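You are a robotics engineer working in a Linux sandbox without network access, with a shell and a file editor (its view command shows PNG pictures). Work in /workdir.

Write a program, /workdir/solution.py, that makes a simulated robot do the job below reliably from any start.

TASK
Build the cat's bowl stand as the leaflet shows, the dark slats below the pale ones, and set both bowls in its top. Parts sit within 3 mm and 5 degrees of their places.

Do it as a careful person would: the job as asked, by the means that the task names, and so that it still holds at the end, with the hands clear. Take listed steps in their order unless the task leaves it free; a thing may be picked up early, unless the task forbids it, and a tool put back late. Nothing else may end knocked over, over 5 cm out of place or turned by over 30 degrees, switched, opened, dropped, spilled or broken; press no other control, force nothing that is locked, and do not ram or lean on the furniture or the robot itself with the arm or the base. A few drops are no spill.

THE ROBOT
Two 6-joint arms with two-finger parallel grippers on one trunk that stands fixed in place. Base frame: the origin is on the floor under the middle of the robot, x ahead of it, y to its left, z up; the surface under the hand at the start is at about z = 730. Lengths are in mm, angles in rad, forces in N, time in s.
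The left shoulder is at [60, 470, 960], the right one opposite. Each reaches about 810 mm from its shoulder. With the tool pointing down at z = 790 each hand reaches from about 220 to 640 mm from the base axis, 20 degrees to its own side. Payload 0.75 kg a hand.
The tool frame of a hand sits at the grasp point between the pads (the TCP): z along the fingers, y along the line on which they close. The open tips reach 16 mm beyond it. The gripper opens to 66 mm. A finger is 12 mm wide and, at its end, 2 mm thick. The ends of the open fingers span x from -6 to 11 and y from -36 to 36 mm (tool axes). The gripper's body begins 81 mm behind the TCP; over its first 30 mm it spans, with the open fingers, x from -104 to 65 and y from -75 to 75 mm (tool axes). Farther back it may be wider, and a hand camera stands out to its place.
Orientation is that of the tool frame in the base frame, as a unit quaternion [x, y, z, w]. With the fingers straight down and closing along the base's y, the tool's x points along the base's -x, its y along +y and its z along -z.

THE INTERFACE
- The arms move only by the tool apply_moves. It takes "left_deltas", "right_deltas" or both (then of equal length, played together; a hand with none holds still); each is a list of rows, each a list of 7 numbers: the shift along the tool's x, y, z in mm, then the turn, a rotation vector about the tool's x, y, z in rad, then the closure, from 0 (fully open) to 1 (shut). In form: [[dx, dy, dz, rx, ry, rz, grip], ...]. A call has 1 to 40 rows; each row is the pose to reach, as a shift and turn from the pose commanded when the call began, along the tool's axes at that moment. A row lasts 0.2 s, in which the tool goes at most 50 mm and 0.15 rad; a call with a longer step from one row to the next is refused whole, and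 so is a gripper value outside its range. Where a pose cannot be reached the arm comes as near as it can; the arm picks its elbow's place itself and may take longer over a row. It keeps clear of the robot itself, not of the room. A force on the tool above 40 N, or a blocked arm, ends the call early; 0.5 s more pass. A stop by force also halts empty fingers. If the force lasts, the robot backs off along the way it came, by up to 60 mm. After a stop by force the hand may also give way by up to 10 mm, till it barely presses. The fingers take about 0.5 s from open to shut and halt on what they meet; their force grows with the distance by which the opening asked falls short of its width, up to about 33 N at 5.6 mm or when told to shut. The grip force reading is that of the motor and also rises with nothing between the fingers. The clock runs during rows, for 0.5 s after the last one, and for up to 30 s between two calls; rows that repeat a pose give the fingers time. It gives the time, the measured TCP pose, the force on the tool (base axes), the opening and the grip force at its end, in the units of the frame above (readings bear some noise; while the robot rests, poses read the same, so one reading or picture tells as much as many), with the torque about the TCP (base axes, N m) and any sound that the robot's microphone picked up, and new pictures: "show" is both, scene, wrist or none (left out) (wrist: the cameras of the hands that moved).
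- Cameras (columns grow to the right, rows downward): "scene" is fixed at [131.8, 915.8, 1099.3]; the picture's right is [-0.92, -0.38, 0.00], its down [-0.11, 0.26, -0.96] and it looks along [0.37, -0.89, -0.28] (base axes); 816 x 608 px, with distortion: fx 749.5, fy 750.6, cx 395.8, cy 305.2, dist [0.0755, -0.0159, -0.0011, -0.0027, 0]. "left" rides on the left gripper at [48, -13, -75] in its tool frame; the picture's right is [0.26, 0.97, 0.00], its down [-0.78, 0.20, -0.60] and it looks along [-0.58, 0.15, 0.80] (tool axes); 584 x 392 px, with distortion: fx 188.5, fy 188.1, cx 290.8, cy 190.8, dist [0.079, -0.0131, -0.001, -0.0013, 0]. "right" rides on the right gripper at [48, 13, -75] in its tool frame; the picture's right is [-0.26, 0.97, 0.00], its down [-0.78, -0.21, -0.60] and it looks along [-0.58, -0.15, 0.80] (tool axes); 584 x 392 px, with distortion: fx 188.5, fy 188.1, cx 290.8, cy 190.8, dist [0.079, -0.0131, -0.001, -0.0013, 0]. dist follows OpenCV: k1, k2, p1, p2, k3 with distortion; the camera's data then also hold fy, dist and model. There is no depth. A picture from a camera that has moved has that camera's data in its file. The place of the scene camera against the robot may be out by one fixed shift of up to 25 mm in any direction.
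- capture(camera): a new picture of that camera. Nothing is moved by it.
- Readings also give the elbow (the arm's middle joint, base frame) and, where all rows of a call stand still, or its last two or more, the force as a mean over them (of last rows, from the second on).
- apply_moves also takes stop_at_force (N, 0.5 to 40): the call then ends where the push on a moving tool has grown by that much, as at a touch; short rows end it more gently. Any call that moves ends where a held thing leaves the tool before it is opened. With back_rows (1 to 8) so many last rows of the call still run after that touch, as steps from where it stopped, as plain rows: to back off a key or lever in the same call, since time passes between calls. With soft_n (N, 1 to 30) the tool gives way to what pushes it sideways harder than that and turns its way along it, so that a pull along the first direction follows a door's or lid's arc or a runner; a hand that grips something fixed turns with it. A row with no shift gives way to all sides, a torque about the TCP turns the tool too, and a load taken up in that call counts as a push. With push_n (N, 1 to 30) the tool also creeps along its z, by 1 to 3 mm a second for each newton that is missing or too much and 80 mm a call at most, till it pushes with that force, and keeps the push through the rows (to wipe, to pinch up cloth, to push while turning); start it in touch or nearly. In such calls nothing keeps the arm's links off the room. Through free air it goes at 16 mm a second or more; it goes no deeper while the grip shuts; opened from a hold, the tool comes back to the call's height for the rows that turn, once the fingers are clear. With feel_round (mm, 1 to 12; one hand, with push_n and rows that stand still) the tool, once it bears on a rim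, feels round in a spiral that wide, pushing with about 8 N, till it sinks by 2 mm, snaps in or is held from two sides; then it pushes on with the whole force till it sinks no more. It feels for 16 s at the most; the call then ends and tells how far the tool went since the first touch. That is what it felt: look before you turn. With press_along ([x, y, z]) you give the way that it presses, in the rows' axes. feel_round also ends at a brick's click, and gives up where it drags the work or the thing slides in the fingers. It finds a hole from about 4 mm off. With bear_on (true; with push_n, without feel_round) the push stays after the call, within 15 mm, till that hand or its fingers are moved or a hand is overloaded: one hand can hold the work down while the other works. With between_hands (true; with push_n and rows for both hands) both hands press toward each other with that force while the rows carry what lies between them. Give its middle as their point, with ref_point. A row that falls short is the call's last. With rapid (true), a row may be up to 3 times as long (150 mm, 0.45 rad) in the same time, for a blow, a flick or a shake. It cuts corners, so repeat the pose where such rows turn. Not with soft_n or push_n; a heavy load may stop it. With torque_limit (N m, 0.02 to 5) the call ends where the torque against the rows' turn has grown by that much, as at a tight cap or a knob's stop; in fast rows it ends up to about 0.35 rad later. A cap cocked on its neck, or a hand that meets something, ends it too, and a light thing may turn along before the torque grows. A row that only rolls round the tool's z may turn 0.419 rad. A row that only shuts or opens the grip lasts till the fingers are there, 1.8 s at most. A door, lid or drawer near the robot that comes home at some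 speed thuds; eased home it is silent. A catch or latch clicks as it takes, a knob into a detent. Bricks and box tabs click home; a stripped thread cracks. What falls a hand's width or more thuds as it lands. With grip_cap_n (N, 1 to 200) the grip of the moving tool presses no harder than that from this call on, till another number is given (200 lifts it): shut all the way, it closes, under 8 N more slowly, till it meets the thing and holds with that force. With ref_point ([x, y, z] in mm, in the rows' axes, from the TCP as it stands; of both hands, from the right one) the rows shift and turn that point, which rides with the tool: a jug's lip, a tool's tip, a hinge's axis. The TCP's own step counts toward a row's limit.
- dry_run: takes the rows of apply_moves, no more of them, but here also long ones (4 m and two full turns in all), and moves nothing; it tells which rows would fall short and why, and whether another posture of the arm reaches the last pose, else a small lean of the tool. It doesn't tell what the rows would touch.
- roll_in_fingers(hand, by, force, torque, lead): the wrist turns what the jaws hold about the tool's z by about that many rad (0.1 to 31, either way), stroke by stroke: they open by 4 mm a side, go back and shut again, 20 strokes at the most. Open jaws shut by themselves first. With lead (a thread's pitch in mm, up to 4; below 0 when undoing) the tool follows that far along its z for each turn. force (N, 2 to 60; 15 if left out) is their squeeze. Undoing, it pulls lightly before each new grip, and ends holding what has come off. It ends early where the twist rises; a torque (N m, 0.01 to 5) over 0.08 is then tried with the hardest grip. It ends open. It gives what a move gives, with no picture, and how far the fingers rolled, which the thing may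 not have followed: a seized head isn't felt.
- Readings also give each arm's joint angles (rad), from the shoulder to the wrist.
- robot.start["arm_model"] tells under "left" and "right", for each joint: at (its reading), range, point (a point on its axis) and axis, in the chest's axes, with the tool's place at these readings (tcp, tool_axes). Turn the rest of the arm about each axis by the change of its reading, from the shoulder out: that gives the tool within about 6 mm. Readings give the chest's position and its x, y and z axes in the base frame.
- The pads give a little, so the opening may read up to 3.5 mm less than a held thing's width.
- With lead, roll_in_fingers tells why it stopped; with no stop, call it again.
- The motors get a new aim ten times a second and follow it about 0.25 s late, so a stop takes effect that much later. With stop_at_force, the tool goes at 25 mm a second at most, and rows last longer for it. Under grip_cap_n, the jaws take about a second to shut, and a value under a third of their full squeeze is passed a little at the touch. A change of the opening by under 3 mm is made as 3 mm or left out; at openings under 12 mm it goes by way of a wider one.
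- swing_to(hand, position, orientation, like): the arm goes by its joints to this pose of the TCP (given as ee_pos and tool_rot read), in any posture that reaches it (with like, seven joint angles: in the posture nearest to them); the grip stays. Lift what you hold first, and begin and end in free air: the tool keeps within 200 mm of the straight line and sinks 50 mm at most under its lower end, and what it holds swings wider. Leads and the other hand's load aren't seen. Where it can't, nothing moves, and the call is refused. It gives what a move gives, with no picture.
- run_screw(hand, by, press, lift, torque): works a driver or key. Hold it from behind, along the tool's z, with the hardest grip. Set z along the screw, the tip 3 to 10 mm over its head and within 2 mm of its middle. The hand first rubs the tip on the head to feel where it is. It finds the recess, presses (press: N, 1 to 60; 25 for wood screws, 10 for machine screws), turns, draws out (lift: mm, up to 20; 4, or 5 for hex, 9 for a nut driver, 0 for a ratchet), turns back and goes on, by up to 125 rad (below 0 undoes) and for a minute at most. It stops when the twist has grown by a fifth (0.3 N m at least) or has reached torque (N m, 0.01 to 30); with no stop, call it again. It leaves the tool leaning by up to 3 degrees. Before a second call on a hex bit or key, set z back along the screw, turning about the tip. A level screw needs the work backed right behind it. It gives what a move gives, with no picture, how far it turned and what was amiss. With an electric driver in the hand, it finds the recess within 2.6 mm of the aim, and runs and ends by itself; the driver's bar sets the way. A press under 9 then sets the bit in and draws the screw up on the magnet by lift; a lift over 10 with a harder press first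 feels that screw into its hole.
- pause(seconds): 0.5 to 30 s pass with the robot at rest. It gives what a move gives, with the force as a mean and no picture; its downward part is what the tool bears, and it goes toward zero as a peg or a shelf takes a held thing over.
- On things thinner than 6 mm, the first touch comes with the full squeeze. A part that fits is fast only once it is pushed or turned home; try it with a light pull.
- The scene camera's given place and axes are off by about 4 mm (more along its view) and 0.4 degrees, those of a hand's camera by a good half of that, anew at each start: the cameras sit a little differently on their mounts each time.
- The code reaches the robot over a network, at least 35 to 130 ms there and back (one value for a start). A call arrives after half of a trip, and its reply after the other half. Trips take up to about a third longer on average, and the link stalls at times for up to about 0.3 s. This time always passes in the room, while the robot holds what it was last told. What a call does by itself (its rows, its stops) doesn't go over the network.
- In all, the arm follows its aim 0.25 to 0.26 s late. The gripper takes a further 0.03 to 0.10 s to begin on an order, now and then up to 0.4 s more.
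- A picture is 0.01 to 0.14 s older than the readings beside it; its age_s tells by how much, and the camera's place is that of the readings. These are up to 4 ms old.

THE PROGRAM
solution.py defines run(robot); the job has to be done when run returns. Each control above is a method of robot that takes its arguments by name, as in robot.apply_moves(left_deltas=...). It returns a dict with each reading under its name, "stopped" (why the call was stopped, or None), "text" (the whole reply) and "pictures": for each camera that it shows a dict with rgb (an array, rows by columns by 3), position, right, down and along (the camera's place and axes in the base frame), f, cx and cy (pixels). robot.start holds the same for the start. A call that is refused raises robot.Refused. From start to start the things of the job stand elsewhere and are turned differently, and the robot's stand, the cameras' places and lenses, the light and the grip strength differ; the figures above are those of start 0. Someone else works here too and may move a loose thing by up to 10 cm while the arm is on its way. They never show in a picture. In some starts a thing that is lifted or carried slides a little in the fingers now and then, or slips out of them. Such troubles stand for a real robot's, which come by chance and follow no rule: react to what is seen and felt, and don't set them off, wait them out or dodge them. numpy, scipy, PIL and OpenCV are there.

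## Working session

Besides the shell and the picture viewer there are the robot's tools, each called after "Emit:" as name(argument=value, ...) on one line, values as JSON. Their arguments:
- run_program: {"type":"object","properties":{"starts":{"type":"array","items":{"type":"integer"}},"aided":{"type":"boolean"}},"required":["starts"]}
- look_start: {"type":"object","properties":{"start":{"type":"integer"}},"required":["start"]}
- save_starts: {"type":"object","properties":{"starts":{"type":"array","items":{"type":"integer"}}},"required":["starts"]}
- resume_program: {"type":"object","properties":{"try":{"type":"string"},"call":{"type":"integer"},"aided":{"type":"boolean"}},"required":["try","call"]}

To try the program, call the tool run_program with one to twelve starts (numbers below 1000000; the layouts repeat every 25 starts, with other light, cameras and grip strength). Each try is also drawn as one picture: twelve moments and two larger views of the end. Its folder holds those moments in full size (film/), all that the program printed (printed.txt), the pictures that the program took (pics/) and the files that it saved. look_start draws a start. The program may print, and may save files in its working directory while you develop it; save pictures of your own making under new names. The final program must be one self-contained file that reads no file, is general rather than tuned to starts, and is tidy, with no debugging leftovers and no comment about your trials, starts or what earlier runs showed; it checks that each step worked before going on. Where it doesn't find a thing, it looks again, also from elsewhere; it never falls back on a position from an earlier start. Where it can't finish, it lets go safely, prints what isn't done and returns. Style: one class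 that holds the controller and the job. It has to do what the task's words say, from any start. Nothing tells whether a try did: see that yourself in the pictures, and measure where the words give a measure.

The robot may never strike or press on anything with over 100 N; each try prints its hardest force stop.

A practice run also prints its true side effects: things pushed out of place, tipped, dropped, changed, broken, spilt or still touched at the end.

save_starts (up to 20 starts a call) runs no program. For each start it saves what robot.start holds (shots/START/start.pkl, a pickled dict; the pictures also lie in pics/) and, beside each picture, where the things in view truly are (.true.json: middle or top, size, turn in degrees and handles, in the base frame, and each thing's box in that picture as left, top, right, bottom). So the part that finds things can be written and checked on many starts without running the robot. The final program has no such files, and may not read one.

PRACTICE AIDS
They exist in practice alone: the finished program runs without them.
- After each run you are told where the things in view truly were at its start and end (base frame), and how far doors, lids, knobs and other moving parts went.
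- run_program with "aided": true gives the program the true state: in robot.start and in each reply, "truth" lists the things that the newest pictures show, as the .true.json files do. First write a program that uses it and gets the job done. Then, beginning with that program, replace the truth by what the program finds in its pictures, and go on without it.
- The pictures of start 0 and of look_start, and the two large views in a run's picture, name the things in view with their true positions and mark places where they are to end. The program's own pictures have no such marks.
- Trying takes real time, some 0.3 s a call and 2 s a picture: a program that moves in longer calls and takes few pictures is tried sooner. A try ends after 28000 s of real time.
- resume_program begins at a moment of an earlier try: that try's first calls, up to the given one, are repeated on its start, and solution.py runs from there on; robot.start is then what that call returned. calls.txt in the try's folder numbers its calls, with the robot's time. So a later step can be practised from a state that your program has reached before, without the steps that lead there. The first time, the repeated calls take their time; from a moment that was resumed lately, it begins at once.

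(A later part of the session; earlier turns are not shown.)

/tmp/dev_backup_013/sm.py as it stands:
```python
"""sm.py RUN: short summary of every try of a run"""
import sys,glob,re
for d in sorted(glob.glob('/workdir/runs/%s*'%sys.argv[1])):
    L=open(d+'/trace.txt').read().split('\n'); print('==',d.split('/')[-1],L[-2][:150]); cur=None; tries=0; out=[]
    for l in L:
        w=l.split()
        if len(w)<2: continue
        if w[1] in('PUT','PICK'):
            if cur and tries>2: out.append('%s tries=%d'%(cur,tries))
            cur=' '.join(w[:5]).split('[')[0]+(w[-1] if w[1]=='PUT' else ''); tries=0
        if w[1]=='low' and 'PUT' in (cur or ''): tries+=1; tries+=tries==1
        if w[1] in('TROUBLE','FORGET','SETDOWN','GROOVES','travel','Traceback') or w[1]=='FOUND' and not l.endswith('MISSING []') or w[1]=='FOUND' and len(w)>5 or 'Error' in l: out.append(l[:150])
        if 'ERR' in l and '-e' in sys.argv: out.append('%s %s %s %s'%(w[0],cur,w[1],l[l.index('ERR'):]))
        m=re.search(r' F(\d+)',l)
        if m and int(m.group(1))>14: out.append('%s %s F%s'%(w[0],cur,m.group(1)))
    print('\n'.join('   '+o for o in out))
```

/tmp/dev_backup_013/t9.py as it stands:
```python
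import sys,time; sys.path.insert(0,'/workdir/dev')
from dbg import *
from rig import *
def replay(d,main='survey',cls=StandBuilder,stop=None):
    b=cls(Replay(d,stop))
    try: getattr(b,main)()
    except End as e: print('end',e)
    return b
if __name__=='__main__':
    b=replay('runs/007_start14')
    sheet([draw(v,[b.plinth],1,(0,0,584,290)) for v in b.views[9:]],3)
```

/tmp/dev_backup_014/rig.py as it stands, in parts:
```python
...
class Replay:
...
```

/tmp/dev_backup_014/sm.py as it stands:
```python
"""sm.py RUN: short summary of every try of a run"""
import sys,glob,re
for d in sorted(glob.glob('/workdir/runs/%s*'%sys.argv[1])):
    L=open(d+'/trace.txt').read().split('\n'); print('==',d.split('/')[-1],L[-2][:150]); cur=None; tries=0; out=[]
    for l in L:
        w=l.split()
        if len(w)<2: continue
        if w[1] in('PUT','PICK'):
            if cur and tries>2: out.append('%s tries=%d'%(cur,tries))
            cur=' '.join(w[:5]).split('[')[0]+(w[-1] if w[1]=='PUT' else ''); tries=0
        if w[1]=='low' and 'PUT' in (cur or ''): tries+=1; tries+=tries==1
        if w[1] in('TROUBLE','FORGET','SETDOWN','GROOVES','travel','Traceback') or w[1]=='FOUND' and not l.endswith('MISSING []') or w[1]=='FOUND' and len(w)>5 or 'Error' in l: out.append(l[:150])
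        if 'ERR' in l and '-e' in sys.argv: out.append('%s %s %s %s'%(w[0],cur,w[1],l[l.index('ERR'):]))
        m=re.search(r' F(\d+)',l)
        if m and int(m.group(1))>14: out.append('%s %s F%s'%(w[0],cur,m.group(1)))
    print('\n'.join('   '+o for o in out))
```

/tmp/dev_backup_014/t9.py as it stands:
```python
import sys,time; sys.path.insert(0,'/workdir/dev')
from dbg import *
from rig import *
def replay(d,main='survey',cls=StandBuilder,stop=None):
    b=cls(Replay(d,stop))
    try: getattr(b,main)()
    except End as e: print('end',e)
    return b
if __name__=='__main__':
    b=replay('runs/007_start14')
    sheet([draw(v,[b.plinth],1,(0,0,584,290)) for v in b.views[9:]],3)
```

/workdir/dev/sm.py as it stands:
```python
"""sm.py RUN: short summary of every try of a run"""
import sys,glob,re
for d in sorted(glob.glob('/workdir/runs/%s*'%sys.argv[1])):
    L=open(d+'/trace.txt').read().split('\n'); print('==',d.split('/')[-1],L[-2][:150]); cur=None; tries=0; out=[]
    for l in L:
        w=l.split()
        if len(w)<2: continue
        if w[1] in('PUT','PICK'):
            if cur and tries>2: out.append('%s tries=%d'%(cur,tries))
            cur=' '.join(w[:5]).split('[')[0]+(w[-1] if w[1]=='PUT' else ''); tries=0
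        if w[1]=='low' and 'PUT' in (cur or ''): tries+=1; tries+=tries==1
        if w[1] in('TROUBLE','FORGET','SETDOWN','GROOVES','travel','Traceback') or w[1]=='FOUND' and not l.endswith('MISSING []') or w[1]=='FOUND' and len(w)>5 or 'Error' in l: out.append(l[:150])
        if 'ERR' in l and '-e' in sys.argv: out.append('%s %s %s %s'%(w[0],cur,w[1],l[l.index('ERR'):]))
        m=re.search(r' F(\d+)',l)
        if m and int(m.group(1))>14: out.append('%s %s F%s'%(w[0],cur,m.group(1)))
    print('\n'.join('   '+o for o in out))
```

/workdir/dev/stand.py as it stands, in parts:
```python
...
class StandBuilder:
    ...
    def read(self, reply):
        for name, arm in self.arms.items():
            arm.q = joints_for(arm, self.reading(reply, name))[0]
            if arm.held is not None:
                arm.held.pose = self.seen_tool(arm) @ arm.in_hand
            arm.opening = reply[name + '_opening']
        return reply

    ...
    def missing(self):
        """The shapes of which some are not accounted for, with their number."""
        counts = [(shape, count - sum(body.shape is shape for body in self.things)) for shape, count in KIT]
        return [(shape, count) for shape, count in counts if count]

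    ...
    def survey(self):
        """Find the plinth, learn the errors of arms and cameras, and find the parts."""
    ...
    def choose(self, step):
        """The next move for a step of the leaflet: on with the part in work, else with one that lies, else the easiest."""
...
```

Emit:
run_program(starts=[34,35,36,37,38,39,40,41,42,43,44,45], aided=true)

```text
start 34: the program ran to its end; ended at 730 s after 450 calls; force stops 0; side effects: none; picture: runs/015_start34/film.png
truly, at the start (base frame, mm): grooved leg middle [421.0, 200.0, 776.0], turned 180.0 degrees; grooved leg middle [308.0, 109.0, 789.0], turned -85.0 degrees; grooved leg middle [309.0, 313.0, 789.0], turned -121.0 degrees; grooved leg middle [295.0, 162.0, 789.0], turned -21.0 degrees; dark side slat middle [465.0, -38.0, 758.0], turned 0.0 degrees; dark side slat middle [465.0, -106.0, 758.0], turned 0.0 degrees; pale side slat middle [465.0, -72.0, 758.0], turned 0.0 degrees; pale side slat middle [465.0, -140.0, 758.0], turned 0.0 degrees; end panel middle [385.0, 580.0, 774.0], turned 0.0 degrees; end panel middle [525.0, 580.0, 774.0], turned 0.0 degrees; stand top middle [470.0, 460.0, 768.0], turned 0.0 degrees; cat bowl middle [406.0, -259.0, 763.0], turned 174.0 degrees; cat bowl middle [540.0, -223.0, 763.0], turned -90.0 degrees; stand plinth middle [510.0, 162.0, 753.0], turned -90.0 degrees; bowl stand job board middle [545.0, 162.0, 745.0], turned -90.0 degrees; bowl stand leaflet middle [716.0, 162.0, 875.0], turned -90.0 degrees
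truly, at the end (base frame, mm): grooved leg middle [570.0, 22.0, 797.0], turned 90.0 degrees; grooved leg middle [449.0, 302.0, 797.0], turned -90.0 degrees; grooved leg middle [450.0, 22.0, 797.0], turned 0.0 degrees; grooved leg middle [569.0, 302.0, 797.0], turned -180.0 degrees; dark side slat middle [450.0, 162.0, 781.0], turned 90.0 degrees; pale side slat middle [450.0, 162.0, 812.0], turned 90.0 degrees; end panel middle [510.0, 22.0, 797.0], turned -180.0 degrees; end panel middle [510.0, 302.0, 797.0], turned 0.0 degrees; stand top middle [509.0, 163.0, 837.0], turned -90.0 degrees; cat bowl middle [510.0, 228.0, 828.0], turned 135.0 degrees; cat bowl middle [510.0, 94.0, 828.0], turned -150.0 degrees; scrap tray middle [562.0, -350.0, 741.0], turned -90.0 degrees; stand plinth middle [510.0, 162.0, 753.0], turned -90.0 degrees; clogged filter middle [645.0, -350.0, 747.0], turned -90.0 degrees; bowl stand job board middle [545.0, 162.0, 745.0], turned -90.0 degrees; baffle nut middle [740.0, -350.0, 833.0], turned -90.0 degrees
The stand is built and both bowls are in it.

start 35: the program ran to its end; ended at 1559 s after 895 calls; force stops 0; side effects: none; picture: runs/015_start35/film.png
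truly, at the start (base frame, mm): grooved leg middle [356.0, 247.0, 789.0], turned -112.0 degrees; grooved leg middle [447.0, 244.0, 789.0], turned 104.0 degrees; grooved leg middle [353.0, -97.0, 789.0], turned 128.0 degrees; grooved leg middle [483.0, 200.0, 779.0], turned 21.0 degrees; dark side slat middle [515.0, -138.0, 758.0], turned 0.0 degrees; dark side slat middle [515.0, -206.0, 758.0], turned 0.0 degrees; pale side slat middle [565.0, -174.0, 758.0], turned -177.0 degrees; pale side slat middle [515.0, -240.0, 758.0], turned 0.0 degrees; end panel middle [435.0, 480.0, 774.0], turned 0.0 degrees; end panel middle [575.0, 480.0, 774.0], turned 0.0 degrees; stand top middle [520.0, 360.0, 768.0], turned 0.0 degrees; cat bowl middle [440.0, -323.0, 763.0], turned -90.0 degrees; cat bowl middle [590.0, -323.0, 763.0], turned -90.0 degrees; stand plinth middle [560.0, 62.0, 753.0], turned -90.0 degrees; bowl stand job board middle [595.0, 62.0, 745.0], turned -90.0 degrees
truly, at the end (base frame, mm): grooved leg middle [620.0, 203.0, 797.0], turned -180.0 degrees; grooved leg middle [500.0, 202.0, 797.0], turned -90.0 degrees; grooved leg middle [501.0, -78.0, 797.0], turned 0.0 degrees; grooved leg middle [621.0, -77.0, 797.0], turned 90.0 degrees; dark side slat middle [620.0, 63.0, 781.0], turned 90.0 degrees; dark side slat middle [500.0, 62.0, 781.0], turned 90.0 degrees; pale side slat middle [620.0, 63.0, 812.0], turned -90.0 degrees; pale side slat middle [500.0, 62.0, 812.0], turned 90.0 degrees; end panel middle [561.0, -78.0, 797.0], turned -180.0 degrees; end panel middle [560.0, 202.0, 797.0], turned 0.0 degrees; stand top middle [560.0, 62.0, 837.0], turned -90.0 degrees; cat bowl middle [560.0, -2.0, 828.0], turned -91.0 degrees; cat bowl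 middle [423.0, 172.0, 779.0], turned -69.0 degrees; scrap tray middle [612.0, -450.0, 741.0], turned -90.0 degrees
Stopped because no bowl is found within reach
Not done: left bowl

start 36: the program ran to its end; ended at 1103 s after 686 calls; force stops 0; side effects: none; picture: runs/015_start36/film.png
truly, at the start (base frame, mm): grooved leg middle [466.0, 170.0, 776.0], turned 180.0 degrees; grooved leg middle [349.0, 198.0, 789.0], turned -164.0 degrees; grooved leg middle [365.0, 66.0, 789.0], turned -173.0 degrees; grooved leg middle [399.0, 224.0, 789.0], turned 147.0 degrees; dark side slat middle [515.0, -138.0, 758.0], turned 0.0 degrees; dark side slat middle [515.0, -206.0, 758.0], turned 0.0 degrees; pale side slat middle [515.0, -172.0, 758.0], turned 0.0 degrees; pale side slat middle [515.0, -240.0, 758.0], turned 0.0 degrees; end panel middle [435.0, 480.0, 774.0], turned 0.0 degrees; end panel middle [575.0, 480.0, 774.0], turned 0.0 degrees; stand top middle [520.0, 360.0, 768.0], turned 0.0 degrees; cat bowl middle [423.0, -383.0, 763.0], turned 178.0 degrees; cat bowl middle [590.0, -323.0, 763.0], turned -90.0 degrees; stand plinth middle [560.0, 62.0, 753.0], turned -90.0 degrees; bowl stand job board middle [595.0, 62.0, 745.0], turned -90.0 degrees
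truly, at the end (base frame, mm): grooved leg middle [624.0, -78.0, 797.0], turned -179.0 degrees; grooved leg middle [504.0, -79.0, 797.0], turned 1.0 degrees; grooved leg middle [620.0, 202.0, 797.0], turned -179.0 degrees; grooved leg middle [500.0, 201.0, 797.0], turned -89.0 degrees; dark side slat middle [502.0, 61.0, 781.0], turned 91.0 degrees; pale side slat middle [502.0, 60.0, 812.0], turned 91.0 degrees; end panel middle [564.0, -78.0, 797.0], turned -179.0 degrees; stand top middle [562.0, 61.0, 837.0], turned -89.0 degrees; cat bowl middle [562.0, 126.0, 828.0], turned -164.0 degrees; cat bowl middle [564.0, -5.0, 828.0], turned -149.0 degrees; scrap tray middle [612.0, -450.0, 741.0], turned -90.0 degrees
The stand is built and both bowls are in it.

start 37: the program ran to its end; ended at 915 s after 546 calls; force stops 0; side effects: none; picture: runs/015_start37/film.png
truly, at the start (base frame, mm): grooved leg middle [395.0, 217.0, 789.0], turned 95.0 degrees; grooved leg middle [436.0, -96.0, 789.0], turned 59.0 degrees; grooved leg middle [473.0, -8.0, 777.0], turned 0.0 degrees; grooved leg middle [445.0, 223.0, 789.0], turned -103.0 degrees; dark side slat middle [515.0, -138.0, 758.0], turned 0.0 degrees; dark side slat middle [515.0, -206.0, 758.0], turned 0.0 degrees; pale side slat middle [358.0, -25.0, 758.0], turned 86.0 degrees; pale side slat middle [515.0, -240.0, 758.0], turned 0.0 degrees; end panel middle [435.0, 480.0, 774.0], turned 0.0 degrees; end panel middle [575.0, 480.0, 774.0], turned 0.0 degrees; stand top middle [520.0, 360.0, 768.0], turned 0.0 degrees; cat bowl middle [409.0, -346.0, 763.0], turned -22.0 degrees; cat bowl middle [590.0, -323.0, 763.0], turned -90.0 degrees; stand plinth middle [560.0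, 62.0, 753.0], turned -90.0 degrees; bowl stand job board middle [595.0, 62.0, 745.0], turned -90.0 degrees
truly, at the end (base frame, mm): grooved leg middle [619.0, 203.0, 797.0], turned -180.0 degrees; grooved leg middle [501.0, -78.0, 797.0], turned 0.0 degrees; grooved leg middle [621.0, -77.0, 797.0], turned 90.0 degrees; grooved leg middle [499.0, 202.0, 797.0], turned -90.0 degrees; dark side slat middle [500.0, 62.0, 781.0], turned 90.0 degrees; pale side slat middle [500.0, 62.0, 812.0], turned 90.0 degrees; end panel middle [561.0, -77.0, 797.0], turned -180.0 degrees; stand top middle [560.0, 63.0, 837.0], turned -90.0 degrees; cat bowl middle [561.0, -1.0, 828.0], turned -40.0 degrees; cat bowl middle [560.0, 130.0, 828.0], turned -165.0 degrees; scrap tray middle [612.0, -450.0, 741.0], turned -90.0 degrees
The stand is built and both bowls are in it.

start 38: the program ran to its end; ended at 1048 s after 613 calls; force stops 0; side effects: none; picture: runs/015_start38/film.png
truly, at the start (base frame, mm): grooved leg middle [347.0, 174.0, 789.0], turned 16.0 degrees; grooved leg middle [345.0, -83.0, 789.0], turned -58.0 degrees; grooved leg middle [348.0, 101.0, 789.0], turned 0.0 degrees; grooved leg middle [396.0, -244.0, 789.0], turned 42.0 degrees; dark side slat middle [515.0, -138.0, 758.0], turned 0.0 degrees; dark side slat middle [515.0, -206.0, 758.0], turned 0.0 degrees; pale side slat middle [515.0, -172.0, 758.0], turned 0.0 degrees; pale side slat middle [597.0, -239.0, 758.0], turned 179.0 degrees; end panel middle [435.0, 480.0, 774.0], turned 0.0 degrees; end panel middle [575.0, 480.0, 774.0], turned 0.0 degrees; stand top middle [520.0, 360.0, 768.0], turned 0.0 degrees; cat bowl middle [437.0, -405.0, 760.0],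 turned 173.0 degrees; cat bowl middle [590.0, -323.0, 763.0], turned -90.0 degrees; stand plinth middle [560.0, 62.0, 753.0], turned -90.0 degrees; bowl stand job board middle [595.0, 62.0, 745.0], turned -90.0 degrees
truly, at the end (base frame, mm): grooved leg middle [500.0, 202.0, 797.0], turned -89.0 degrees; grooved leg middle [503.0, -78.0, 797.0], turned 1.0 degrees; grooved leg middle [620.0, 203.0, 797.0], turned -179.0 degrees; grooved leg middle [623.0, -77.0, 797.0], turned 91.0 degrees; dark side slat middle [501.0, 61.0, 781.0], turned 91.0 degrees; pale side slat middle [502.0, 63.0, 812.0], turned 91.0 degrees; end panel middle [563.0, -77.0, 797.0], turned -179.0 degrees; end panel middle [560.0, 203.0, 797.0], turned 1.0 degrees; stand top middle [561.0, 63.0, 837.0], turned -89.0 degrees; cat bowl middle [563.0, -4.0, 828.0], turned -68.0 degrees; cat bowl middle [562.0, 127.0, 828.0], turned -147.0 degrees; scrap tray middle [612.0, -450.0, 741.0], turned -90.0 degrees
The stand is built and both bowls are in it.

start 39: the program ran to its end; ended at 708 s after 441 calls; force stops 0; side effects: none; picture: runs/015_start39/film.png
truly, at the start (base frame, mm): grooved leg middle [246.0, 81.0, 789.0], turned -145.0 degrees; grooved leg middle [246.0, -51.0, 789.0], turned 68.0 degrees; grooved leg middle [284.0, 334.0, 789.0], turned -7.0 degrees; grooved leg middle [361.0, 117.0, 775.0], turned 180.0 degrees; dark side slat middle [415.0, -38.0, 758.0], turned 0.0 degrees; dark side slat middle [415.0, -106.0, 758.0], turned 0.0 degrees; pale side slat middle [415.0, -72.0, 758.0], turned 0.0 degrees; pale side slat middle [415.0, -140.0, 758.0], turned 0.0 degrees; end panel middle [335.0, 580.0, 774.0], turned 0.0 degrees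; end panel middle [475.0, 580.0, 774.0], turned 0.0 degrees; stand top middle [420.0, 460.0, 768.0], turned 0.0 degrees; cat bowl middle [338.0, -304.0, 760.0], turned -146.0 degrees; cat bowl middle [490.0, -223.0, 763.0], turned -90.0 degrees; stand plinth middle [460.0, 162.0, 753.0], turned -90.0 degrees; bowl stand job board middle [495.0, 162.0, 745.0], turned -90.0 degrees; bowl stand leaflet middle [666.0, 162.0, 875.0], turned -90.0 degrees
truly, at the end (base frame, mm): grooved leg middle [400.0, 22.0, 797.0], turned 0.0 degrees; grooved leg middle [520.0, 302.0, 797.0], turned 180.0 degrees; grooved leg middle [400.0, 302.0, 797.0], turned -90.0 degrees; grooved leg middle [520.0, 22.0, 797.0], turned 90.0 degrees; dark side slat middle [400.0, 162.0, 781.0], turned 90.0 degrees; pale side slat middle [400.0, 163.0, 812.0], turned 90.0 degrees; end panel middle [459.0, 23.0, 797.0], turned 0.0 degrees; stand top middle [460.0, 162.0, 837.0], turned 90.0 degrees; cat bowl middle [460.0, 98.0, 828.0], turned -28.0 degrees; cat bowl middle [462.0, 227.0, 828.0], turned -179.0 degrees; scrap tray middle [512.0, -350.0, 741.0], turned -90.0 degrees; stand plinth middle [460.0, 162.0, 753.0], turned -90.0 degrees; clogged filter middle [595.0, -350.0, 747.0], turned -90.0 degrees; bowl stand job board middle [495.0, 162.0, 745.0], turned -90.0 degrees; baffle nut middle [690.0, -350.0, 833.0], turned -90.0 degrees; trap bowl middle [690.0, -350.0, 828.0], turned -90.0 degrees
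The stand is built and both bowls are in it.

start 40: the program ran to its end; ended at 829 s after 510 calls; force stops 0; side effects: none; picture: runs/015_start40/film.png
truly, at the start (base frame, mm): grooved leg middle [346.0, 57.0, 789.0], turned 14.0 degrees; grooved leg middle [354.0, -14.0, 789.0], turned -17.0 degrees; grooved leg middle [435.0, 234.0, 789.0], turned 70.0 degrees; grooved leg middle [349.0, -212.0, 789.0], turned 39.0 degrees; dark side slat middle [515.0, -138.0, 758.0], turned 0.0 degrees; dark side slat middle [515.0, -206.0, 758.0], turned 0.0 degrees; pale side slat middle [515.0, -172.0, 758.0], turned 0.0 degrees; pale side slat middle [515.0, -240.0, 758.0], turned 0.0 degrees; end panel middle [435.0, 480.0, 774.0], turned 0.0 degrees; end panel middle [575.0, 480.0, 774.0], turned 0.0 degrees; stand top middle [520.0, 360.0, 768.0], turned 0.0 degrees; cat bowl middle [401.0, -396.0, 762.0], turned -96.0 degrees; cat bowl middle [590.0, -323.0, 763.0], turned -90.0 degrees; stand plinth middle [560.0, 62.0, 753.0], turned -90.0 degrees; bowl stand job board middle [595.0, 62.0, 745.0], turned -90.0 degrees
truly, at the end (base frame, mm): grooved leg middle [620.0, 202.0, 797.0], turned -180.0 degrees; grooved leg middle [501.0, -78.0, 797.0], turned 0.0 degrees; grooved leg middle [500.0, 202.0, 797.0], turned -90.0 degrees; grooved leg middle [621.0, -78.0, 797.0], turned 90.0 degrees; dark side slat middle [500.0, 62.0, 781.0], turned 90.0 degrees; pale side slat middle [500.0, 62.0, 812.0], turned 90.0 degrees; end panel middle [562.0, -77.0, 797.0], turned -180.0 degrees; stand top middle [561.0, 62.0, 837.0], turned -90.0 degrees; cat bowl middle [562.0, -4.0, 828.0], turned 83.0 degrees; cat bowl middle [560.0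, 127.0, 828.0], turned -137.0 degrees; scrap tray middle [612.0, -450.0, 741.0], turned -90.0 degrees; clogged filter middle [695.0, -450.0, 747.0], turned -90.0 degrees
The stand is built and both bowls are in it.

start 41: the program ran to its end; ended at 858 s after 511 calls; force stops 0; side effects: none; picture: runs/015_start41/film.png
truly, at the start (base frame, mm): grooved leg middle [366.0, -14.0, 789.0], turned 13.0 degrees; grooved leg middle [350.0, 164.0, 789.0], turned -135.0 degrees; grooved leg middle [385.0, 234.0, 789.0], turned 49.0 degrees; grooved leg middle [402.0, -94.0, 789.0], turned 111.0 degrees; dark side slat middle [515.0, -138.0, 758.0], turned 0.0 degrees; dark side slat middle [515.0, -206.0, 758.0], turned 0.0 degrees; pale side slat middle [515.0, -172.0, 758.0], turned 0.0 degrees; pale side slat middle [515.0, -240.0, 758.0], turned 0.0 degrees; end panel middle [435.0, 480.0, 774.0], turned 0.0 degrees; end panel middle [575.0, 480.0, 774.0], turned 0.0 degrees; stand top middle [520.0, 360.0, 768.0], turned 0.0 degrees; cat bowl middle [422.0, -371.0, 763.0], turned 144.0 degrees; cat bowl middle [590.0, -323.0, 763.0], turned -90.0 degrees; stand plinth middle [560.0, 62.0, 753.0], turned -90.0 degrees; bowl stand job board middle [595.0, 62.0, 745.0], turned -90.0 degrees
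truly, at the end (base frame, mm): grooved leg middle [501.0, -78.0, 797.0], turned 0.0 degrees; grooved leg middle [499.0, 202.0, 797.0], turned -90.0 degrees; grooved leg middle [619.0, 203.0, 797.0], turned -180.0 degrees; grooved leg middle [621.0, -77.0, 797.0], turned 90.0 degrees; dark side slat middle [620.0, 63.0, 781.0], turned 90.0 degrees; dark side slat middle [500.0, 62.0, 781.0], turned 90.0 degrees; pale side slat middle [620.0, 62.0, 812.0], turned 90.0 degrees; pale side slat middle [500.0, 62.0, 812.0], turned 90.0 degrees; end panel middle [561.0, -78.0, 797.0], turned -180.0 degrees; end panel middle [560.0, 202.0, 797.0], turned 0.0 degrees; stand top middle [560.0, 63.0, 837.0], turned 90.0 degrees; cat bowl middle [559.0, 129.0, 828.0], turned 84.0 degrees; cat bowl middle [562.0, -3.0, 828.0], turned -120.0 degrees; scrap tray middle [612.0, -450.0, 741.0], turned -90.0 degrees
The stand is built and both bowls are in it.

start 42: the program did not end by itself; ended at 86 s after 41 calls; force stops 0; side effects: none; picture: runs/015_start42/film.png
truly, at the start (base frame, mm): grooved leg middle [348.0, 176.0, 789.0], turned 41.0 degrees; grooved leg middle [472.0, 37.0, 777.0], turned -81.0 degrees; grooved leg middle [351.0, 83.0, 789.0], turned 41.0 degrees; grooved leg middle [465.0, -114.0, 756.0], turned 83.0 degrees; dark side slat middle [515.0, -139.0, 758.0], turned 0.0 degrees; dark side slat middle [515.0, -206.0, 758.0], turned 0.0 degrees; pale side slat middle [515.0, -172.0, 758.0], turned 0.0 degrees; pale side slat middle [515.0, -240.0, 758.0], turned 0.0 degrees; end panel middle [435.0, 480.0, 774.0], turned 0.0 degrees; end panel middle [575.0, 480.0, 774.0], turned 0.0 degrees; stand top middle [520.0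, 360.0, 768.0], turned 0.0 degrees; cat bowl middle [430.0, -403.0, 760.0], turned -77.0 degrees; cat bowl middle [590.0, -323.0, 763.0], turned -90.0 degrees; stand plinth middle [560.0, 62.0, 753.0], turned -90.0 degrees; bowl stand job board middle [595.0, 62.0, 745.0], turned -90.0 degrees; scrap tray middle [612.0, -450.0, 741.0], turned -90.0 degrees
truly, at the end (base frame, mm): grooved leg middle [348.0, 176.0, 789.0], turned 41.0 degrees; grooved leg middle [472.0, 37.0, 777.0], turned -81.0 degrees; grooved leg middle [351.0, 83.0, 789.0], turned 41.0 degrees; grooved leg middle [465.0, -114.0, 756.0], turned 83.0 degrees; dark side slat middle [515.0, -139.0, 758.0], turned 0.0 degrees; dark side slat middle [515.0, -206.0, 758.0], turned 0.0 degrees; pale side slat middle [515.0, -172.0, 758.0], turned 0.0 degrees; pale side slat middle [515.0, -240.0, 758.0], turned 0.0 degrees; end panel middle [435.0, 480.0, 774.0], turned 0.0 degrees; end panel middle [575.0, 480.0, 774.0], turned 0.0 degrees; stand top middle [520.0, 360.0, 768.0], turned 0.0 degrees; cat bowl middle [430.0, -403.0, 760.0], turned -77.0 degrees; cat bowl middle [590.0, -323.0, 763.0], turned -90.0 degrees; scrap tray middle [612.0, -450.0, 741.0], turned -90.0 degrees; clogged filter middle [695.0, -450.0, 747.0], turned -90.0 degrees

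start 43: the program ran to its end; ended at 452 s after 272 calls; force stops 0; side effects: stand slat4 is still touched; picture: runs/015_start43/film.png
truly, at the start (base frame, mm): grooved leg middle [364.0, 1.0, 789.0], turned -115.0 degrees; grooved leg middle [363.0, 158.0, 789.0], turned -149.0 degrees; grooved leg middle [352.0, 65.0, 789.0], turned 30.0 degrees; grooved leg middle [453.0, 19.0, 789.0], turned -89.0 degrees; dark side slat middle [515.0, -138.0, 758.0], turned 0.0 degrees; dark side slat middle [515.0, -206.0, 758.0], turned 0.0 degrees; pale side slat middle [536.0, -240.0, 758.0], turned 0.0 degrees; pale side slat middle [357.0, -270.0, 758.0], turned 87.0 degrees; end panel middle [435.0, 480.0, 774.0], turned 0.0 degrees; end panel middle [575.0, 480.0, 774.0], turned 0.0 degrees; stand top middle [520.0, 360.0, 768.0], turned 0.0 degrees; cat bowl middle [440.0, -323.0, 763.0], turned -90.0 degrees; cat bowl middle [590.0, -323.0, 763.0], turned -90.0 degrees; stand plinth middle [560.0, 62.0, 753.0], turned -90.0 degrees; bowl stand job board middle [595.0, 62.0, 745.0], turned -90.0 degrees; scrap tray middle [612.0, -450.0, 741.0], turned -90.0 degrees
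truly, at the end (base frame, mm): grooved leg middle [620.0, -78.0, 797.0], turned 90.0 degrees; grooved leg middle [500.0, 202.0, 797.0], turned -90.0 degrees; grooved leg middle [620.0, 202.0, 797.0], turned -180.0 degrees; grooved leg middle [500.0, -78.0, 797.0], turned -1.0 degrees; dark side slat middle [620.0, 62.0, 781.0], turned 90.0 degrees; dark side slat middle [500.0, 62.0, 781.0], turned 90.0 degrees; pale side slat middle [536.0, -240.0, 758.0], turned 0.0 degrees; pale side slat middle [360.0, -270.0, 798.0], turned 88.0 degrees; end panel middle [435.0, 480.0, 774.0], turned 0.0 degrees; end panel middle [575.0, 480.0, 774.0], turned 0.0 degrees; stand top middle [520.0, 360.0, 768.0], turned 0.0 degrees; cat bowl middle [440.0, -323.0, 763.0], turned -90.0 degrees; cat bowl middle [590.0, -323.0, 763.0], turned -90.0 degrees; stand plinth middle [560.0, 62.0, 753.0], turned -90.0 degrees; bowl stand job board middle [595.0, 62.0, 745.0], turned -90.0 degrees; scrap tray middle [612.0, -450.0, 741.0], turned -90.0 degrees
Stopped because there is no clear way for the left hand
Stopped because there is no clear way for the left hand
Stopped because there is no clear way for the left hand
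Not done: far pale slat, near pale slat, right end panel, left end panel, top, right bowl, left bowl

start 44: the program ran to its end; ended at 2252 s after 1062 calls; force stops 0; side effects: none; picture: runs/015_start44/film.png
truly, at the start (base frame, mm): grooved leg middle [357.0, 132.0, 789.0], turned -61.0 degrees; grooved leg middle [418.0, 236.0, 789.0], turned 49.0 degrees; grooved leg middle [352.0, 71.0, 789.0], turned 13.0 degrees; grooved leg middle [342.0, -132.0, 756.0], turned 161.0 degrees; dark side slat middle [515.0, -139.0, 758.0], turned 0.0 degrees; dark side slat middle [515.0, -206.0, 758.0], turned 0.0 degrees; pale side slat middle [515.0, -172.0, 758.0], turned 0.0 degrees; pale side slat middle [515.0, -240.0, 758.0], turned 0.0 degrees; end panel middle [435.0, 480.0, 774.0], turned 0.0 degrees; end panel middle [575.0, 480.0, 774.0], turned 0.0 degrees; stand top middle [520.0, 360.0, 768.0], turned 0.0 degrees; cat bowl middle [440.0, -323.0, 763.0], turned -90.0 degrees; cat bowl middle [590.0, -323.0, 763.0], turned -90.0 degrees; stand plinth middle [560.0, 62.0, 753.0], turned -90.0 degrees; bowl stand job board middle [595.0, 62.0, 745.0], turned -90.0 degrees
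truly, at the end (base frame, mm): grooved leg middle [499.0, 202.0, 797.0], turned -90.0 degrees; grooved leg middle [619.0, 202.0, 797.0], turned -180.0 degrees; grooved leg middle [500.0, -79.0, 797.0], turned 0.0 degrees; grooved leg middle [620.0, -78.0, 797.0], turned -179.0 degrees; dark side slat middle [619.0, 62.0, 781.0], turned 90.0 degrees; dark side slat middle [499.0, 61.0, 781.0], turned 90.0 degrees; pale side slat middle [619.0, 62.0, 812.0], turned -90.0 degrees; pale side slat middle [499.0, 60.0, 812.0], turned 90.0 degrees; end panel middle [560.0, 202.0, 797.0], turned 1.0 degrees; end panel middle [559.0, -78.0, 797.0], turned -179.0 degrees; stand top middle [524.0, 313.0, 800.0], turned 22.0 degrees; cat bowl middle [440.0, -323.0, 763.0], turned -90.0 degrees; cat bowl middle [590.0, -323.0, 763.0], turned -90.0 degrees; scrap tray middle [612.0, -450.0, 741.0], turned -90.0 degrees; clogged filter middle [695.0, -450.0, 747.0], turned -90.0 degrees
Stopped because no top is found within reach
Not done: top, right bowl, left bowl

start 45: the program ran to its end; ended at 991 s after 609 calls; force stops 0; side effects: none; picture: runs/015_start45/film.png
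truly, at the start (base frame, mm): grooved leg middle [353.0, 63.0, 789.0], turned -130.0 degrees; grooved leg middle [345.0, -38.0, 789.0], turned 127.0 degrees; grooved leg middle [371.0, 237.0, 789.0], turned -106.0 degrees; grooved leg middle [423.0, -102.0, 789.0], turned 60.0 degrees; dark side slat middle [515.0, -138.0, 758.0], turned 0.0 degrees; dark side slat middle [515.0, -206.0, 758.0], turned 0.0 degrees; pale side slat middle [515.0, -172.0, 758.0], turned 0.0 degrees; pale side slat middle [515.0, -240.0, 758.0], turned 0.0 degrees; end panel middle [435.0, 480.0, 774.0], turned 0.0 degrees; end panel middle [575.0, 480.0, 774.0], turned 0.0 degrees; stand top middle [520.0, 360.0, 768.0], turned 0.0 degrees; cat bowl middle [424.0, -344.0, 763.0], turned -17.0 degrees; cat bowl middle [590.0, -323.0, 763.0], turned -90.0 degrees; stand plinth middle [560.0, 62.0, 753.0], turned -90.0 degrees; bowl stand job board middle [595.0, 62.0, 745.0], turned -90.0 degrees
truly, at the end (base frame, mm): grooved leg middle [620.0, 202.0, 797.0], turned -180.0 degrees; grooved leg middle [621.0, -78.0, 797.0], turned 90.0 degrees; grooved leg middle [500.0, 202.0, 797.0], turned -90.0 degrees; grooved leg middle [501.0, -78.0, 797.0], turned 0.0 degrees; dark side slat middle [500.0, 62.0, 781.0], turned 90.0 degrees; pale side slat middle [501.0, 62.0, 812.0], turned 90.0 degrees; end panel middle [562.0, -78.0, 797.0], turned -180.0 degrees; end panel middle [560.0, 202.0, 797.0], turned 0.0 degrees; stand top middle [561.0, 62.0, 837.0], turned -90.0 degrees; cat bowl middle [562.0, -4.0, 828.0], turned -16.0 degrees; cat bowl middle [560.0, 127.0, 828.0], turned -90.0 degrees; scrap tray middle [612.0, -450.0, 741.0], turned -90.0 degrees
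The stand is built and both bowls are in it.
```

```bash
cd /workdir/dev
python sm.py 015 | cut -c1-190
```

```text
== 015_start34 real 891 s cpu 104 undone []
   #182 travel right [435.  70. 882.] MISS [-0.3 -1.7 -8.3|-0.6 0.4 0.1]
   #213 PUT far pale slath-90/l40 tries=3
   #348 PUT top h0/l2 tries=3
== 015_start35 real 1677 s cpu 225 undone ['left bowl']
   #132 TROUBLE the far right leg does not go in
   #133 SETDOWN leg
   #99 PUT far right legh0/l45 tries=5
   #164 PUT far right legh0/l61 tries=5
   #213 PUT far left legh0/l22 tries=4
   #326 PUT far dark slath-90/l40 tries=5
   #395 TROUBLE the near dark slat is out of reach with this grasp
   #396 SETDOWN dark slat
   #481 PUT far pale slath-90/l45 tries=4
   #528 FORGET bowl [ 458. -328.  782.] 0.22
   #593 FOUND bowl[426, -336, 783]:0.92 MISSING []
   #623 PUT right end panelh0/l25 tries=3
   #760 TROUBLE the left hand was stopped: stopped in row 6 (left hand): the held thing left the tool; the commanded pose is now the measured one
   #761 FORGET bowl [436. 132. 906.] 0.93
   #801 FOUND bowl[769, -429, 770]:0.58 MISSING []
   #810 FORGET bowl [ 769. -430.  770.] 0.29
   #810 TROUBLE the bowl is not where it was
   #849 FOUND bowl[730, -421, 775]:0.61 MISSING []
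   #858 FORGET bowl [ 729. -420.  776.] 0.14
   #858 TROUBLE the bowl is not where it was
   #895 FOUND bowl[705, 150, 777]:0.61 MISSING []
   #895 TROUBLE no bowl is found within reach
   #895 TROUBLE no bowl is found within reach
   #895 TROUBLE no bowl is found within reach
   #895 TROUBLE no bowl is found within reach
   #895 TROUBLE no bowl is found within reach
   #895 TROUBLE no bowl is found within reach
== 015_start36 real 1271 s cpu 158 undone []
   #110 TROUBLE the far right leg does not go in
   #111 SETDOWN leg
   #133   GROOVES turned
   #76 PUT far right legh0/l51 tries=5
   #136   GROOVES turned
   #179 TROUBLE the far right leg does not go in
   #180 SETDOWN leg
   #202   GROOVES turned
   #145 PUT far right legh-179/l-44 tries=5
   #206   GROOVES turned
   #215 PUT far right legh0/l59 tries=3
   #273 PUT near right legh-89/l46 tries=3
   #437 PUT far pale slath-89/l46 tries=3
== 015_start37 real 1102 s cpu 140 undone []
   #46   GROOVES turned
   #72   GROOVES turned
   #88 #81 PUT rack h0/l-37 F17
   #81 PUT rack h0/l-37 tries=3
   #141 PUT far left legh0/l22 tries=3
   #308 PUT far pale slath-89/l45 tries=3
== 015_start38 real 1181 s cpu 143 undone []
   #41 FOUND 13 MISSING [('leg', 2)]
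   #78 FOUND leg[363, 165, 790]:0.82 leg[360, -92, 790]:0.71 MISSING []
   #87 PUT far right legh0/l46 tries=5
   #318 PUT far pale slath-89/l44 tries=3
   #525 TROUBLE the right hand was stopped: stopped in row 6 (right hand): the held thing left the tool; the commanded pose is now the measured one
   #526 FORGET bowl [ 603. -332.  896.] 0.93
   #567 FOUND bowl[601, -364, 784]:0.95 MISSING []
== 015_start39 real 885 s cpu 104 undone []
   #49 PUT far right legh-89/l45 tries=3
   #250 PUT near pale slath90/l25 tries=3
== 015_start40 real 1025 s cpu 120 undone []
   #102 PUT near right legh90/l14 tries=5
== 015_start41 real 998 s cpu 114 undone []
   #209 TROUBLE the near dark slat is out of reach with this grasp
   #210 SETDOWN dark slatTraceback (most recent call last):
  File "/workdir/dev/sm.py", line 4, in <module>
    L=open(d+'/trace.txt').read().split('\n'); print('==',d.split('/')[-1],L[-2][:150]); cur=None; tries=0; out=[]
                                                                           ~^^^^
IndexError: list index out of range
```

```bash
cd /workdir/runs; cat 015_start42/trace.txt | cut -c1-200; cat 015_start42/printed.txt | tail; tail -3 015_start42/calls.txt; ls -la 015_start42; free -m
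```

```text
39 80.7 s apply_moves
40 80.8 s capture
41 86.0 s apply_moves
total 9964
drwxr-xr-x  4 agent agent    4096 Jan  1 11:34 .
drwxr-xr-x 46 agent agent    4096 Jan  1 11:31 ..
-rw-r--r--  1 agent agent 8592418 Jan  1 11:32 calls.pkl
-rw-r--r--  1 agent agent     806 Jan  1  1970 calls.txt
drwxr-xr-x  2 agent agent    4096 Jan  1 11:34 film
-rw-r--r--  1 agent agent 1482639 Jan  1  1970 film.png
drwxr-xr-x  2 agent agent    4096 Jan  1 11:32 pics
-rw-r--r--  1 agent agent       0 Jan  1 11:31 printed.txt
-rw-r--r--  1 agent agent  102816 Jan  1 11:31 solution.py
-rw-r--r--  1 agent agent       0 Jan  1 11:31 trace.txt
               total        used        free      shared  buff/cache   available
Mem:            3984         311        3733          13         128        3673
Swap:              0           0           0
```

```bash
cd /workdir/dev; sed -i "s/L\[-2\]\[:150\]/L[-2][:150] if len(L)>1 else 'EMPTY'/" sm.py; python sm.py 015_start4[345] | cut -c1-190; dmesg 2>/dev/null | tail -3; cat /sys/fs/cgroup/memory.events 2>/dev/null; cat > t33.py <<'EOF'
from t9 import *
import resource
exec(open('tracer.py').read())
rss=lambda: resource.getrusage(resource.RUSAGE_SELF).ru_maxrss//1024
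print('import',rss())
R=Replay('/workdir/runs/'+sys.argv[1]); R.L=R.L[:60]; print('log',rss())
class M(StandBuilder):
    def search(s,views,shape,count):
        t=time.time(); r=super().search(views,shape,count); print(shape.name,r,rss(),'%.1f s'%(time.time()-t)); return r
    def calibrate(s,site):
        print('find_plinth',rss()); r=super().calibrate(site); print('calibrate',rss()); return r
b=M(R)
try: b.survey()
except End as e: print('end',e)
print(rss(),b.missing()); t=time.time(); b.choose(b.steps[0]); print('plan',rss(),time.time()-t)
EOF
python t33.py 015_start42
```

```text
== 015_start43 real 633 s cpu 81 undone ['far pale slat', 'near pale slat', 'right end panel', 'left end panel', 'top', 'right bowl', 'left bowl']
   #51 PUT far right legh0/l37 tries=4
   #190 PUT far dark slath-90/l45 tries=3
   #263 TROUBLE there is no clear way for the left hand
   #264 SETDOWN pale slat
   #264 TROUBLE there is no clear way for the left hand
   #265 SETDOWN pale slat
   #265 TROUBLE there is no clear way for the left hand
   #266 SETDOWN pale slat
   #266 TROUBLE there is no clear way for the left hand
   #267 SETDOWN pale slat
   #267 TROUBLE there is no clear way for the left hand
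   #268 SETDOWN pale slat
   #268 TROUBLE there is no clear way for the left hand
   #269 SETDOWN pale slat
   #269 TROUBLE there is no clear way for the left hand
   #270 SETDOWN pale slat
   #270 TROUBLE there is no clear way for the left hand
   #271 SETDOWN pale slat
   #271 TROUBLE there is no clear way for the left hand
   #272 SETDOWN pale slat
== 015_start44 real 2079 s cpu 319 undone ['top', 'right bowl', 'left bowl']
   #45   GROOVES turned
   #49   GROOVES turned
   #53   GROOVES turned
   #57   GROOVES turned
   #61   GROOVES turned
   #65   GROOVES turned
   #69   GROOVES turned
   #73   GROOVES turned
   #77   GROOVES turned
   #81   GROOVES turned
   #85   GROOVES turned
   #89   GROOVES turned
   #93   GROOVES turned
   #97   GROOVES turned
   #101   GROOVES turned
   #105   GROOVES turned
   #109   GROOVES turned
   #113   GROOVES turned
   #117   GROOVES turned
   #121   GROOVES turned
   #125   GROOVES turned
   #129   GROOVES turned
   #133   GROOVES turned
   #137   GROOVES turned
   #141   GROOVES turned
   #145   GROOVES turned
   #149   GROOVES turned
   #153   GROOVES turned
   #157   GROOVES turned
   #161   GROOVES turned
   #165   GROOVES turned
   #169   GROOVES turned
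   #173   GROOVES turned
   #177   GROOVES turned
   #181   GROOVES turned
   #185   GROOVES turned
   #189   GROOVES turned
   #193   GROOVES turned
   #197   GROOVES turned
   #201   GROOVES turned
   #205   GROOVES turned
   #209   GROOVES turned
   #235   GROOVES turned
   #247   GROOVES turned
   #282 PUT far left legh0/l22 tries=3
   #433 TROUBLE the far dark slat does not go in
   #434 SETDOWN dark slat
   #387 PUT far dark slath-90/l45 tries=5
   #466 PUT far dark slath-90/l39 tries=3
   #539 TROUBLE the right hand was stopped: stopped in row 5 (right hand): the held thing left the tool; the commanded pose is now the measured one
   #540 FORGET pale slat [ 512. -158.  795.] 0.86
   #583 FOUND pale slat[511, -156, 758]:0.84 MISSING []
   #697 PUT right end panelh0/l24 tries=3
   #759 TROUBLE the left hand was stopped: stopped in row 19 (left hand): the held thing left the tool; the commanded pose is now the measured one
   #760 FORGET top [563. 278. 913.] 0.88
   #800 FOUND  MISSING [('top', 1)]
   #800 TROUBLE no top is found within reach
   #838 FOUND  MISSING [('top', 1)]
   #838 TROUBLE no top is found within reach
   #874 FOUND  MISSING [('top', 1)]
   #874 TROUBLE no top is found within reach
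   #912 FOUND  MISSING [('top', 1)]
   #912 TROUBLE no top is found within reach
   #950 FOUND  MISSING [('top', 1)]
   #950 TROUBLE no top is found within reach
   #986 FOUND  MISSING [('top', 1)]
   #986 TROUBLE no top is found within reach
   #1024 FOUND  MISSING [('top', 1)]
   #1024 TROUBLE no top is found within reach
   #1062 FOUND  MISSING [('top', 1)]
   #1062 TROUBLE no top is found within reach
== 015_start45 real 1150 s cpu 143 undone []
   #42 FOUND 14 MISSING [('leg', 1)]
   #80 FOUND leg[383, -64, 789]:0.70 MISSING []
   #139 PUT near right legh90/l15 tries=5
   #261 TROUBLE the far dark slat is out of reach with this grasp
   #262 SETDOWN dark slat
   #234 PUT far dark slath-89/l40 tries=3
import 102
log 102
find_plinth 149
calibrate 243
rack True 271 1.0 s
top True 273 1.3 s
leg True 550 4.3 s
dark slat True 550 1.0 s
pale slat True 550 1.0 s
end panel True 550 0.8 s
bowl True 550 0.8 s
end 
550 []
plan 550 3.7202401161193848
```

```bash
cd /workdir/dev; python slips.py 015 2>&1 | grep -v 'tilt 90>' | cut -c1-170; ls ../runs/015_start44/film | head -20; ls ../runs/015_start44/pics | sed -n '/^7[5-9]\|^80/p' | grep png | tr '\n' ' '
```

```text
== _start34 14 picks
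  #179 dark side slat: [+5 dz -25 tilt 0>8] [+9 dz 10 tilt 8>0]
  #254 pale side slat: [+6 dz -13 tilt 0>1]
  #387 cat bowl: [+2 dz -6 tilt 0>7] [+4 dz 14 tilt 7>0]
  #411 cat bowl: [+2 dz -7 tilt 0>7]
== _start35 21 picks
  #479 dark side slat: [+2 dz -40 tilt 0>0] [+5 dz -53 tilt 0>0] [+9 dz 14 tilt 0>0] [+12 dz 12 tilt 0>0] [+16 dz -29 tilt 0>0] [+20 dz 16 tilt 0>0] [+23 dz 13 tilt 0>0] 
  #532 pale side slat: [+10 dz 7 tilt 6>1]
  #712 cat bowl: [+2 dz -4 tilt 0>6] [+4 dz 7 tilt 6>1]
  #760 TEXT stopped in row 6 (left hand): the held thing left the tool; the commanded pose is now the measured o
  #757 cat bowl: [#760 open 7>0]
== _start36 20 picks
  #647 cat bowl: [+2 dz -7 tilt 0>8]
== _start37 18 picks
  #55 grooved leg: [+4 dz -8 tilt 66>90]
  #79 pale side slat: [+2 dz -38 tilt 0>0] [+5 dz -37 tilt 0>0] [+8 dz 16 tilt 0>0] [+13 dz -22 tilt 0>0] [+16 dz 18 tilt 0>0] [+18 dz 14 tilt 0>0]
  #348 pale side slat: [+5 dz -8 tilt 1>3]
  #483 cat bowl: [+4 dz 10 tilt 3>2]
  #507 cat bowl: [+4 dz 14 tilt 1>1]
== _start38 18 picks
  #498 cat bowl: [+4 dz 16 tilt 19>0]
  #525 TEXT stopped in row 6 (right hand): the held thing left the tool; the commanded pose is now the measured 
  #522 cat bowl: [#525 open 8>0]
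== _start39 14 picks
  #47 grooved leg: [+4 dz -13 tilt 78>1]
  #378 cat bowl: [+2 dz -5 tilt 15>21] [#381 open 8>6] [+4 dz 17 tilt 21>4]
  #423 pale side slat: [+2 dz -37 tilt 0>0] [+4 dz -82 tilt 0>0] [+7 dz 20 tilt 0>0] [+9 dz 14 tilt 0>0]
== _start40 17 picks
  #227 dark side slat: [+5 dz 9 tilt 1>0]
  #311 pale side slat: [+5 dz 10 tilt 0>0]
  #363 end panel: [+4 dz -10 tilt 1>0]
  #446 cat bowl: [+2 dz -6 tilt 19>26] [+5 dz 30 tilt 26>1]
  #492 cat bowl: [+2 dz -6 tilt 0>10] [+4 dz 8 tilt 10>1]
== _start41 17 picks
  #325 pale side slat: [+6 dz -10 tilt 1>0]
  #467 cat bowl: [+2 dz -5 tilt 0>5]
  #491 cat bowl: [+2 dz -12 tilt 0>10]
== _start42 0 picks

== _start43 8 picks
  #91 grooved leg: [+2 dz -19 tilt 0>1]
  #188 dark side slat: [+23 dz -7 tilt 0>4]
== _start44 17 picks
  #217 grooved leg: [+5 dz -6 tilt 91>179]
  #385 dark side slat: [+12 dz -8 tilt 1>7] [+20 dz 10 tilt 7>0] [+27 dz -7 tilt 1>6] [+31 dz 9 tilt 6>0]
  #464 dark side slat: [+12 dz -12 tilt 1>8] [+20 dz 18 tilt 12>0]
  #539 TEXT stopped in row 5 (right hand): the held thing left the tool; the commanded pose is now the measured 
  #538 pale side slat: [#539 open 7>0]
  #759 TEXT stopped in row 19 (left hand): the held thing left the tool; the commanded pose is now the measured 
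  #756 stand top: [#759 open 30>0]
== _start45 18 picks
  #292 dark side slat: [+12 dz -7 tilt 0>4]
  #322 dark side slat: [+5 dz -9 tilt 1>1]
  #406 pale side slat: [+5 dz -9 tilt 6>1]
  #458 end panel: [+5 dz 7 tilt 0>0]
  #546 cat bowl: [+2 dz -4 tilt 0>4]
  #570 cat bowl: [+2 dz -5 tilt 0>7] [+4 dz 8 tilt 7>0]
  #591 dark side slat: [+2 dz -38 tilt 0>0] [+4 dz -74 tilt 0>0] [+7 dz 17 tilt 0>0] [+9 dz 15 tilt 0>0]
00_0s.png
01_708s.png
02_946s.png
03_1079s.png
04_1301s.png
05_1373s.png
06_1420s.png
07_1487s.png
08_1533s.png
09_1721s.png
10_2025s.png
11_2252s.png
750_scene.png 753_left.png 754_scene.png 760_left.png 762_left.png 763_scene.png 765_left.png 767_left.png 768_scene.png 776_left.png 777_scene.png 779_left.png 780_scene.png 786_left.png 796_left.png 798_left.png 800_left.png 802_left.png 804_left.png 806_left.png 808_left.png 
```

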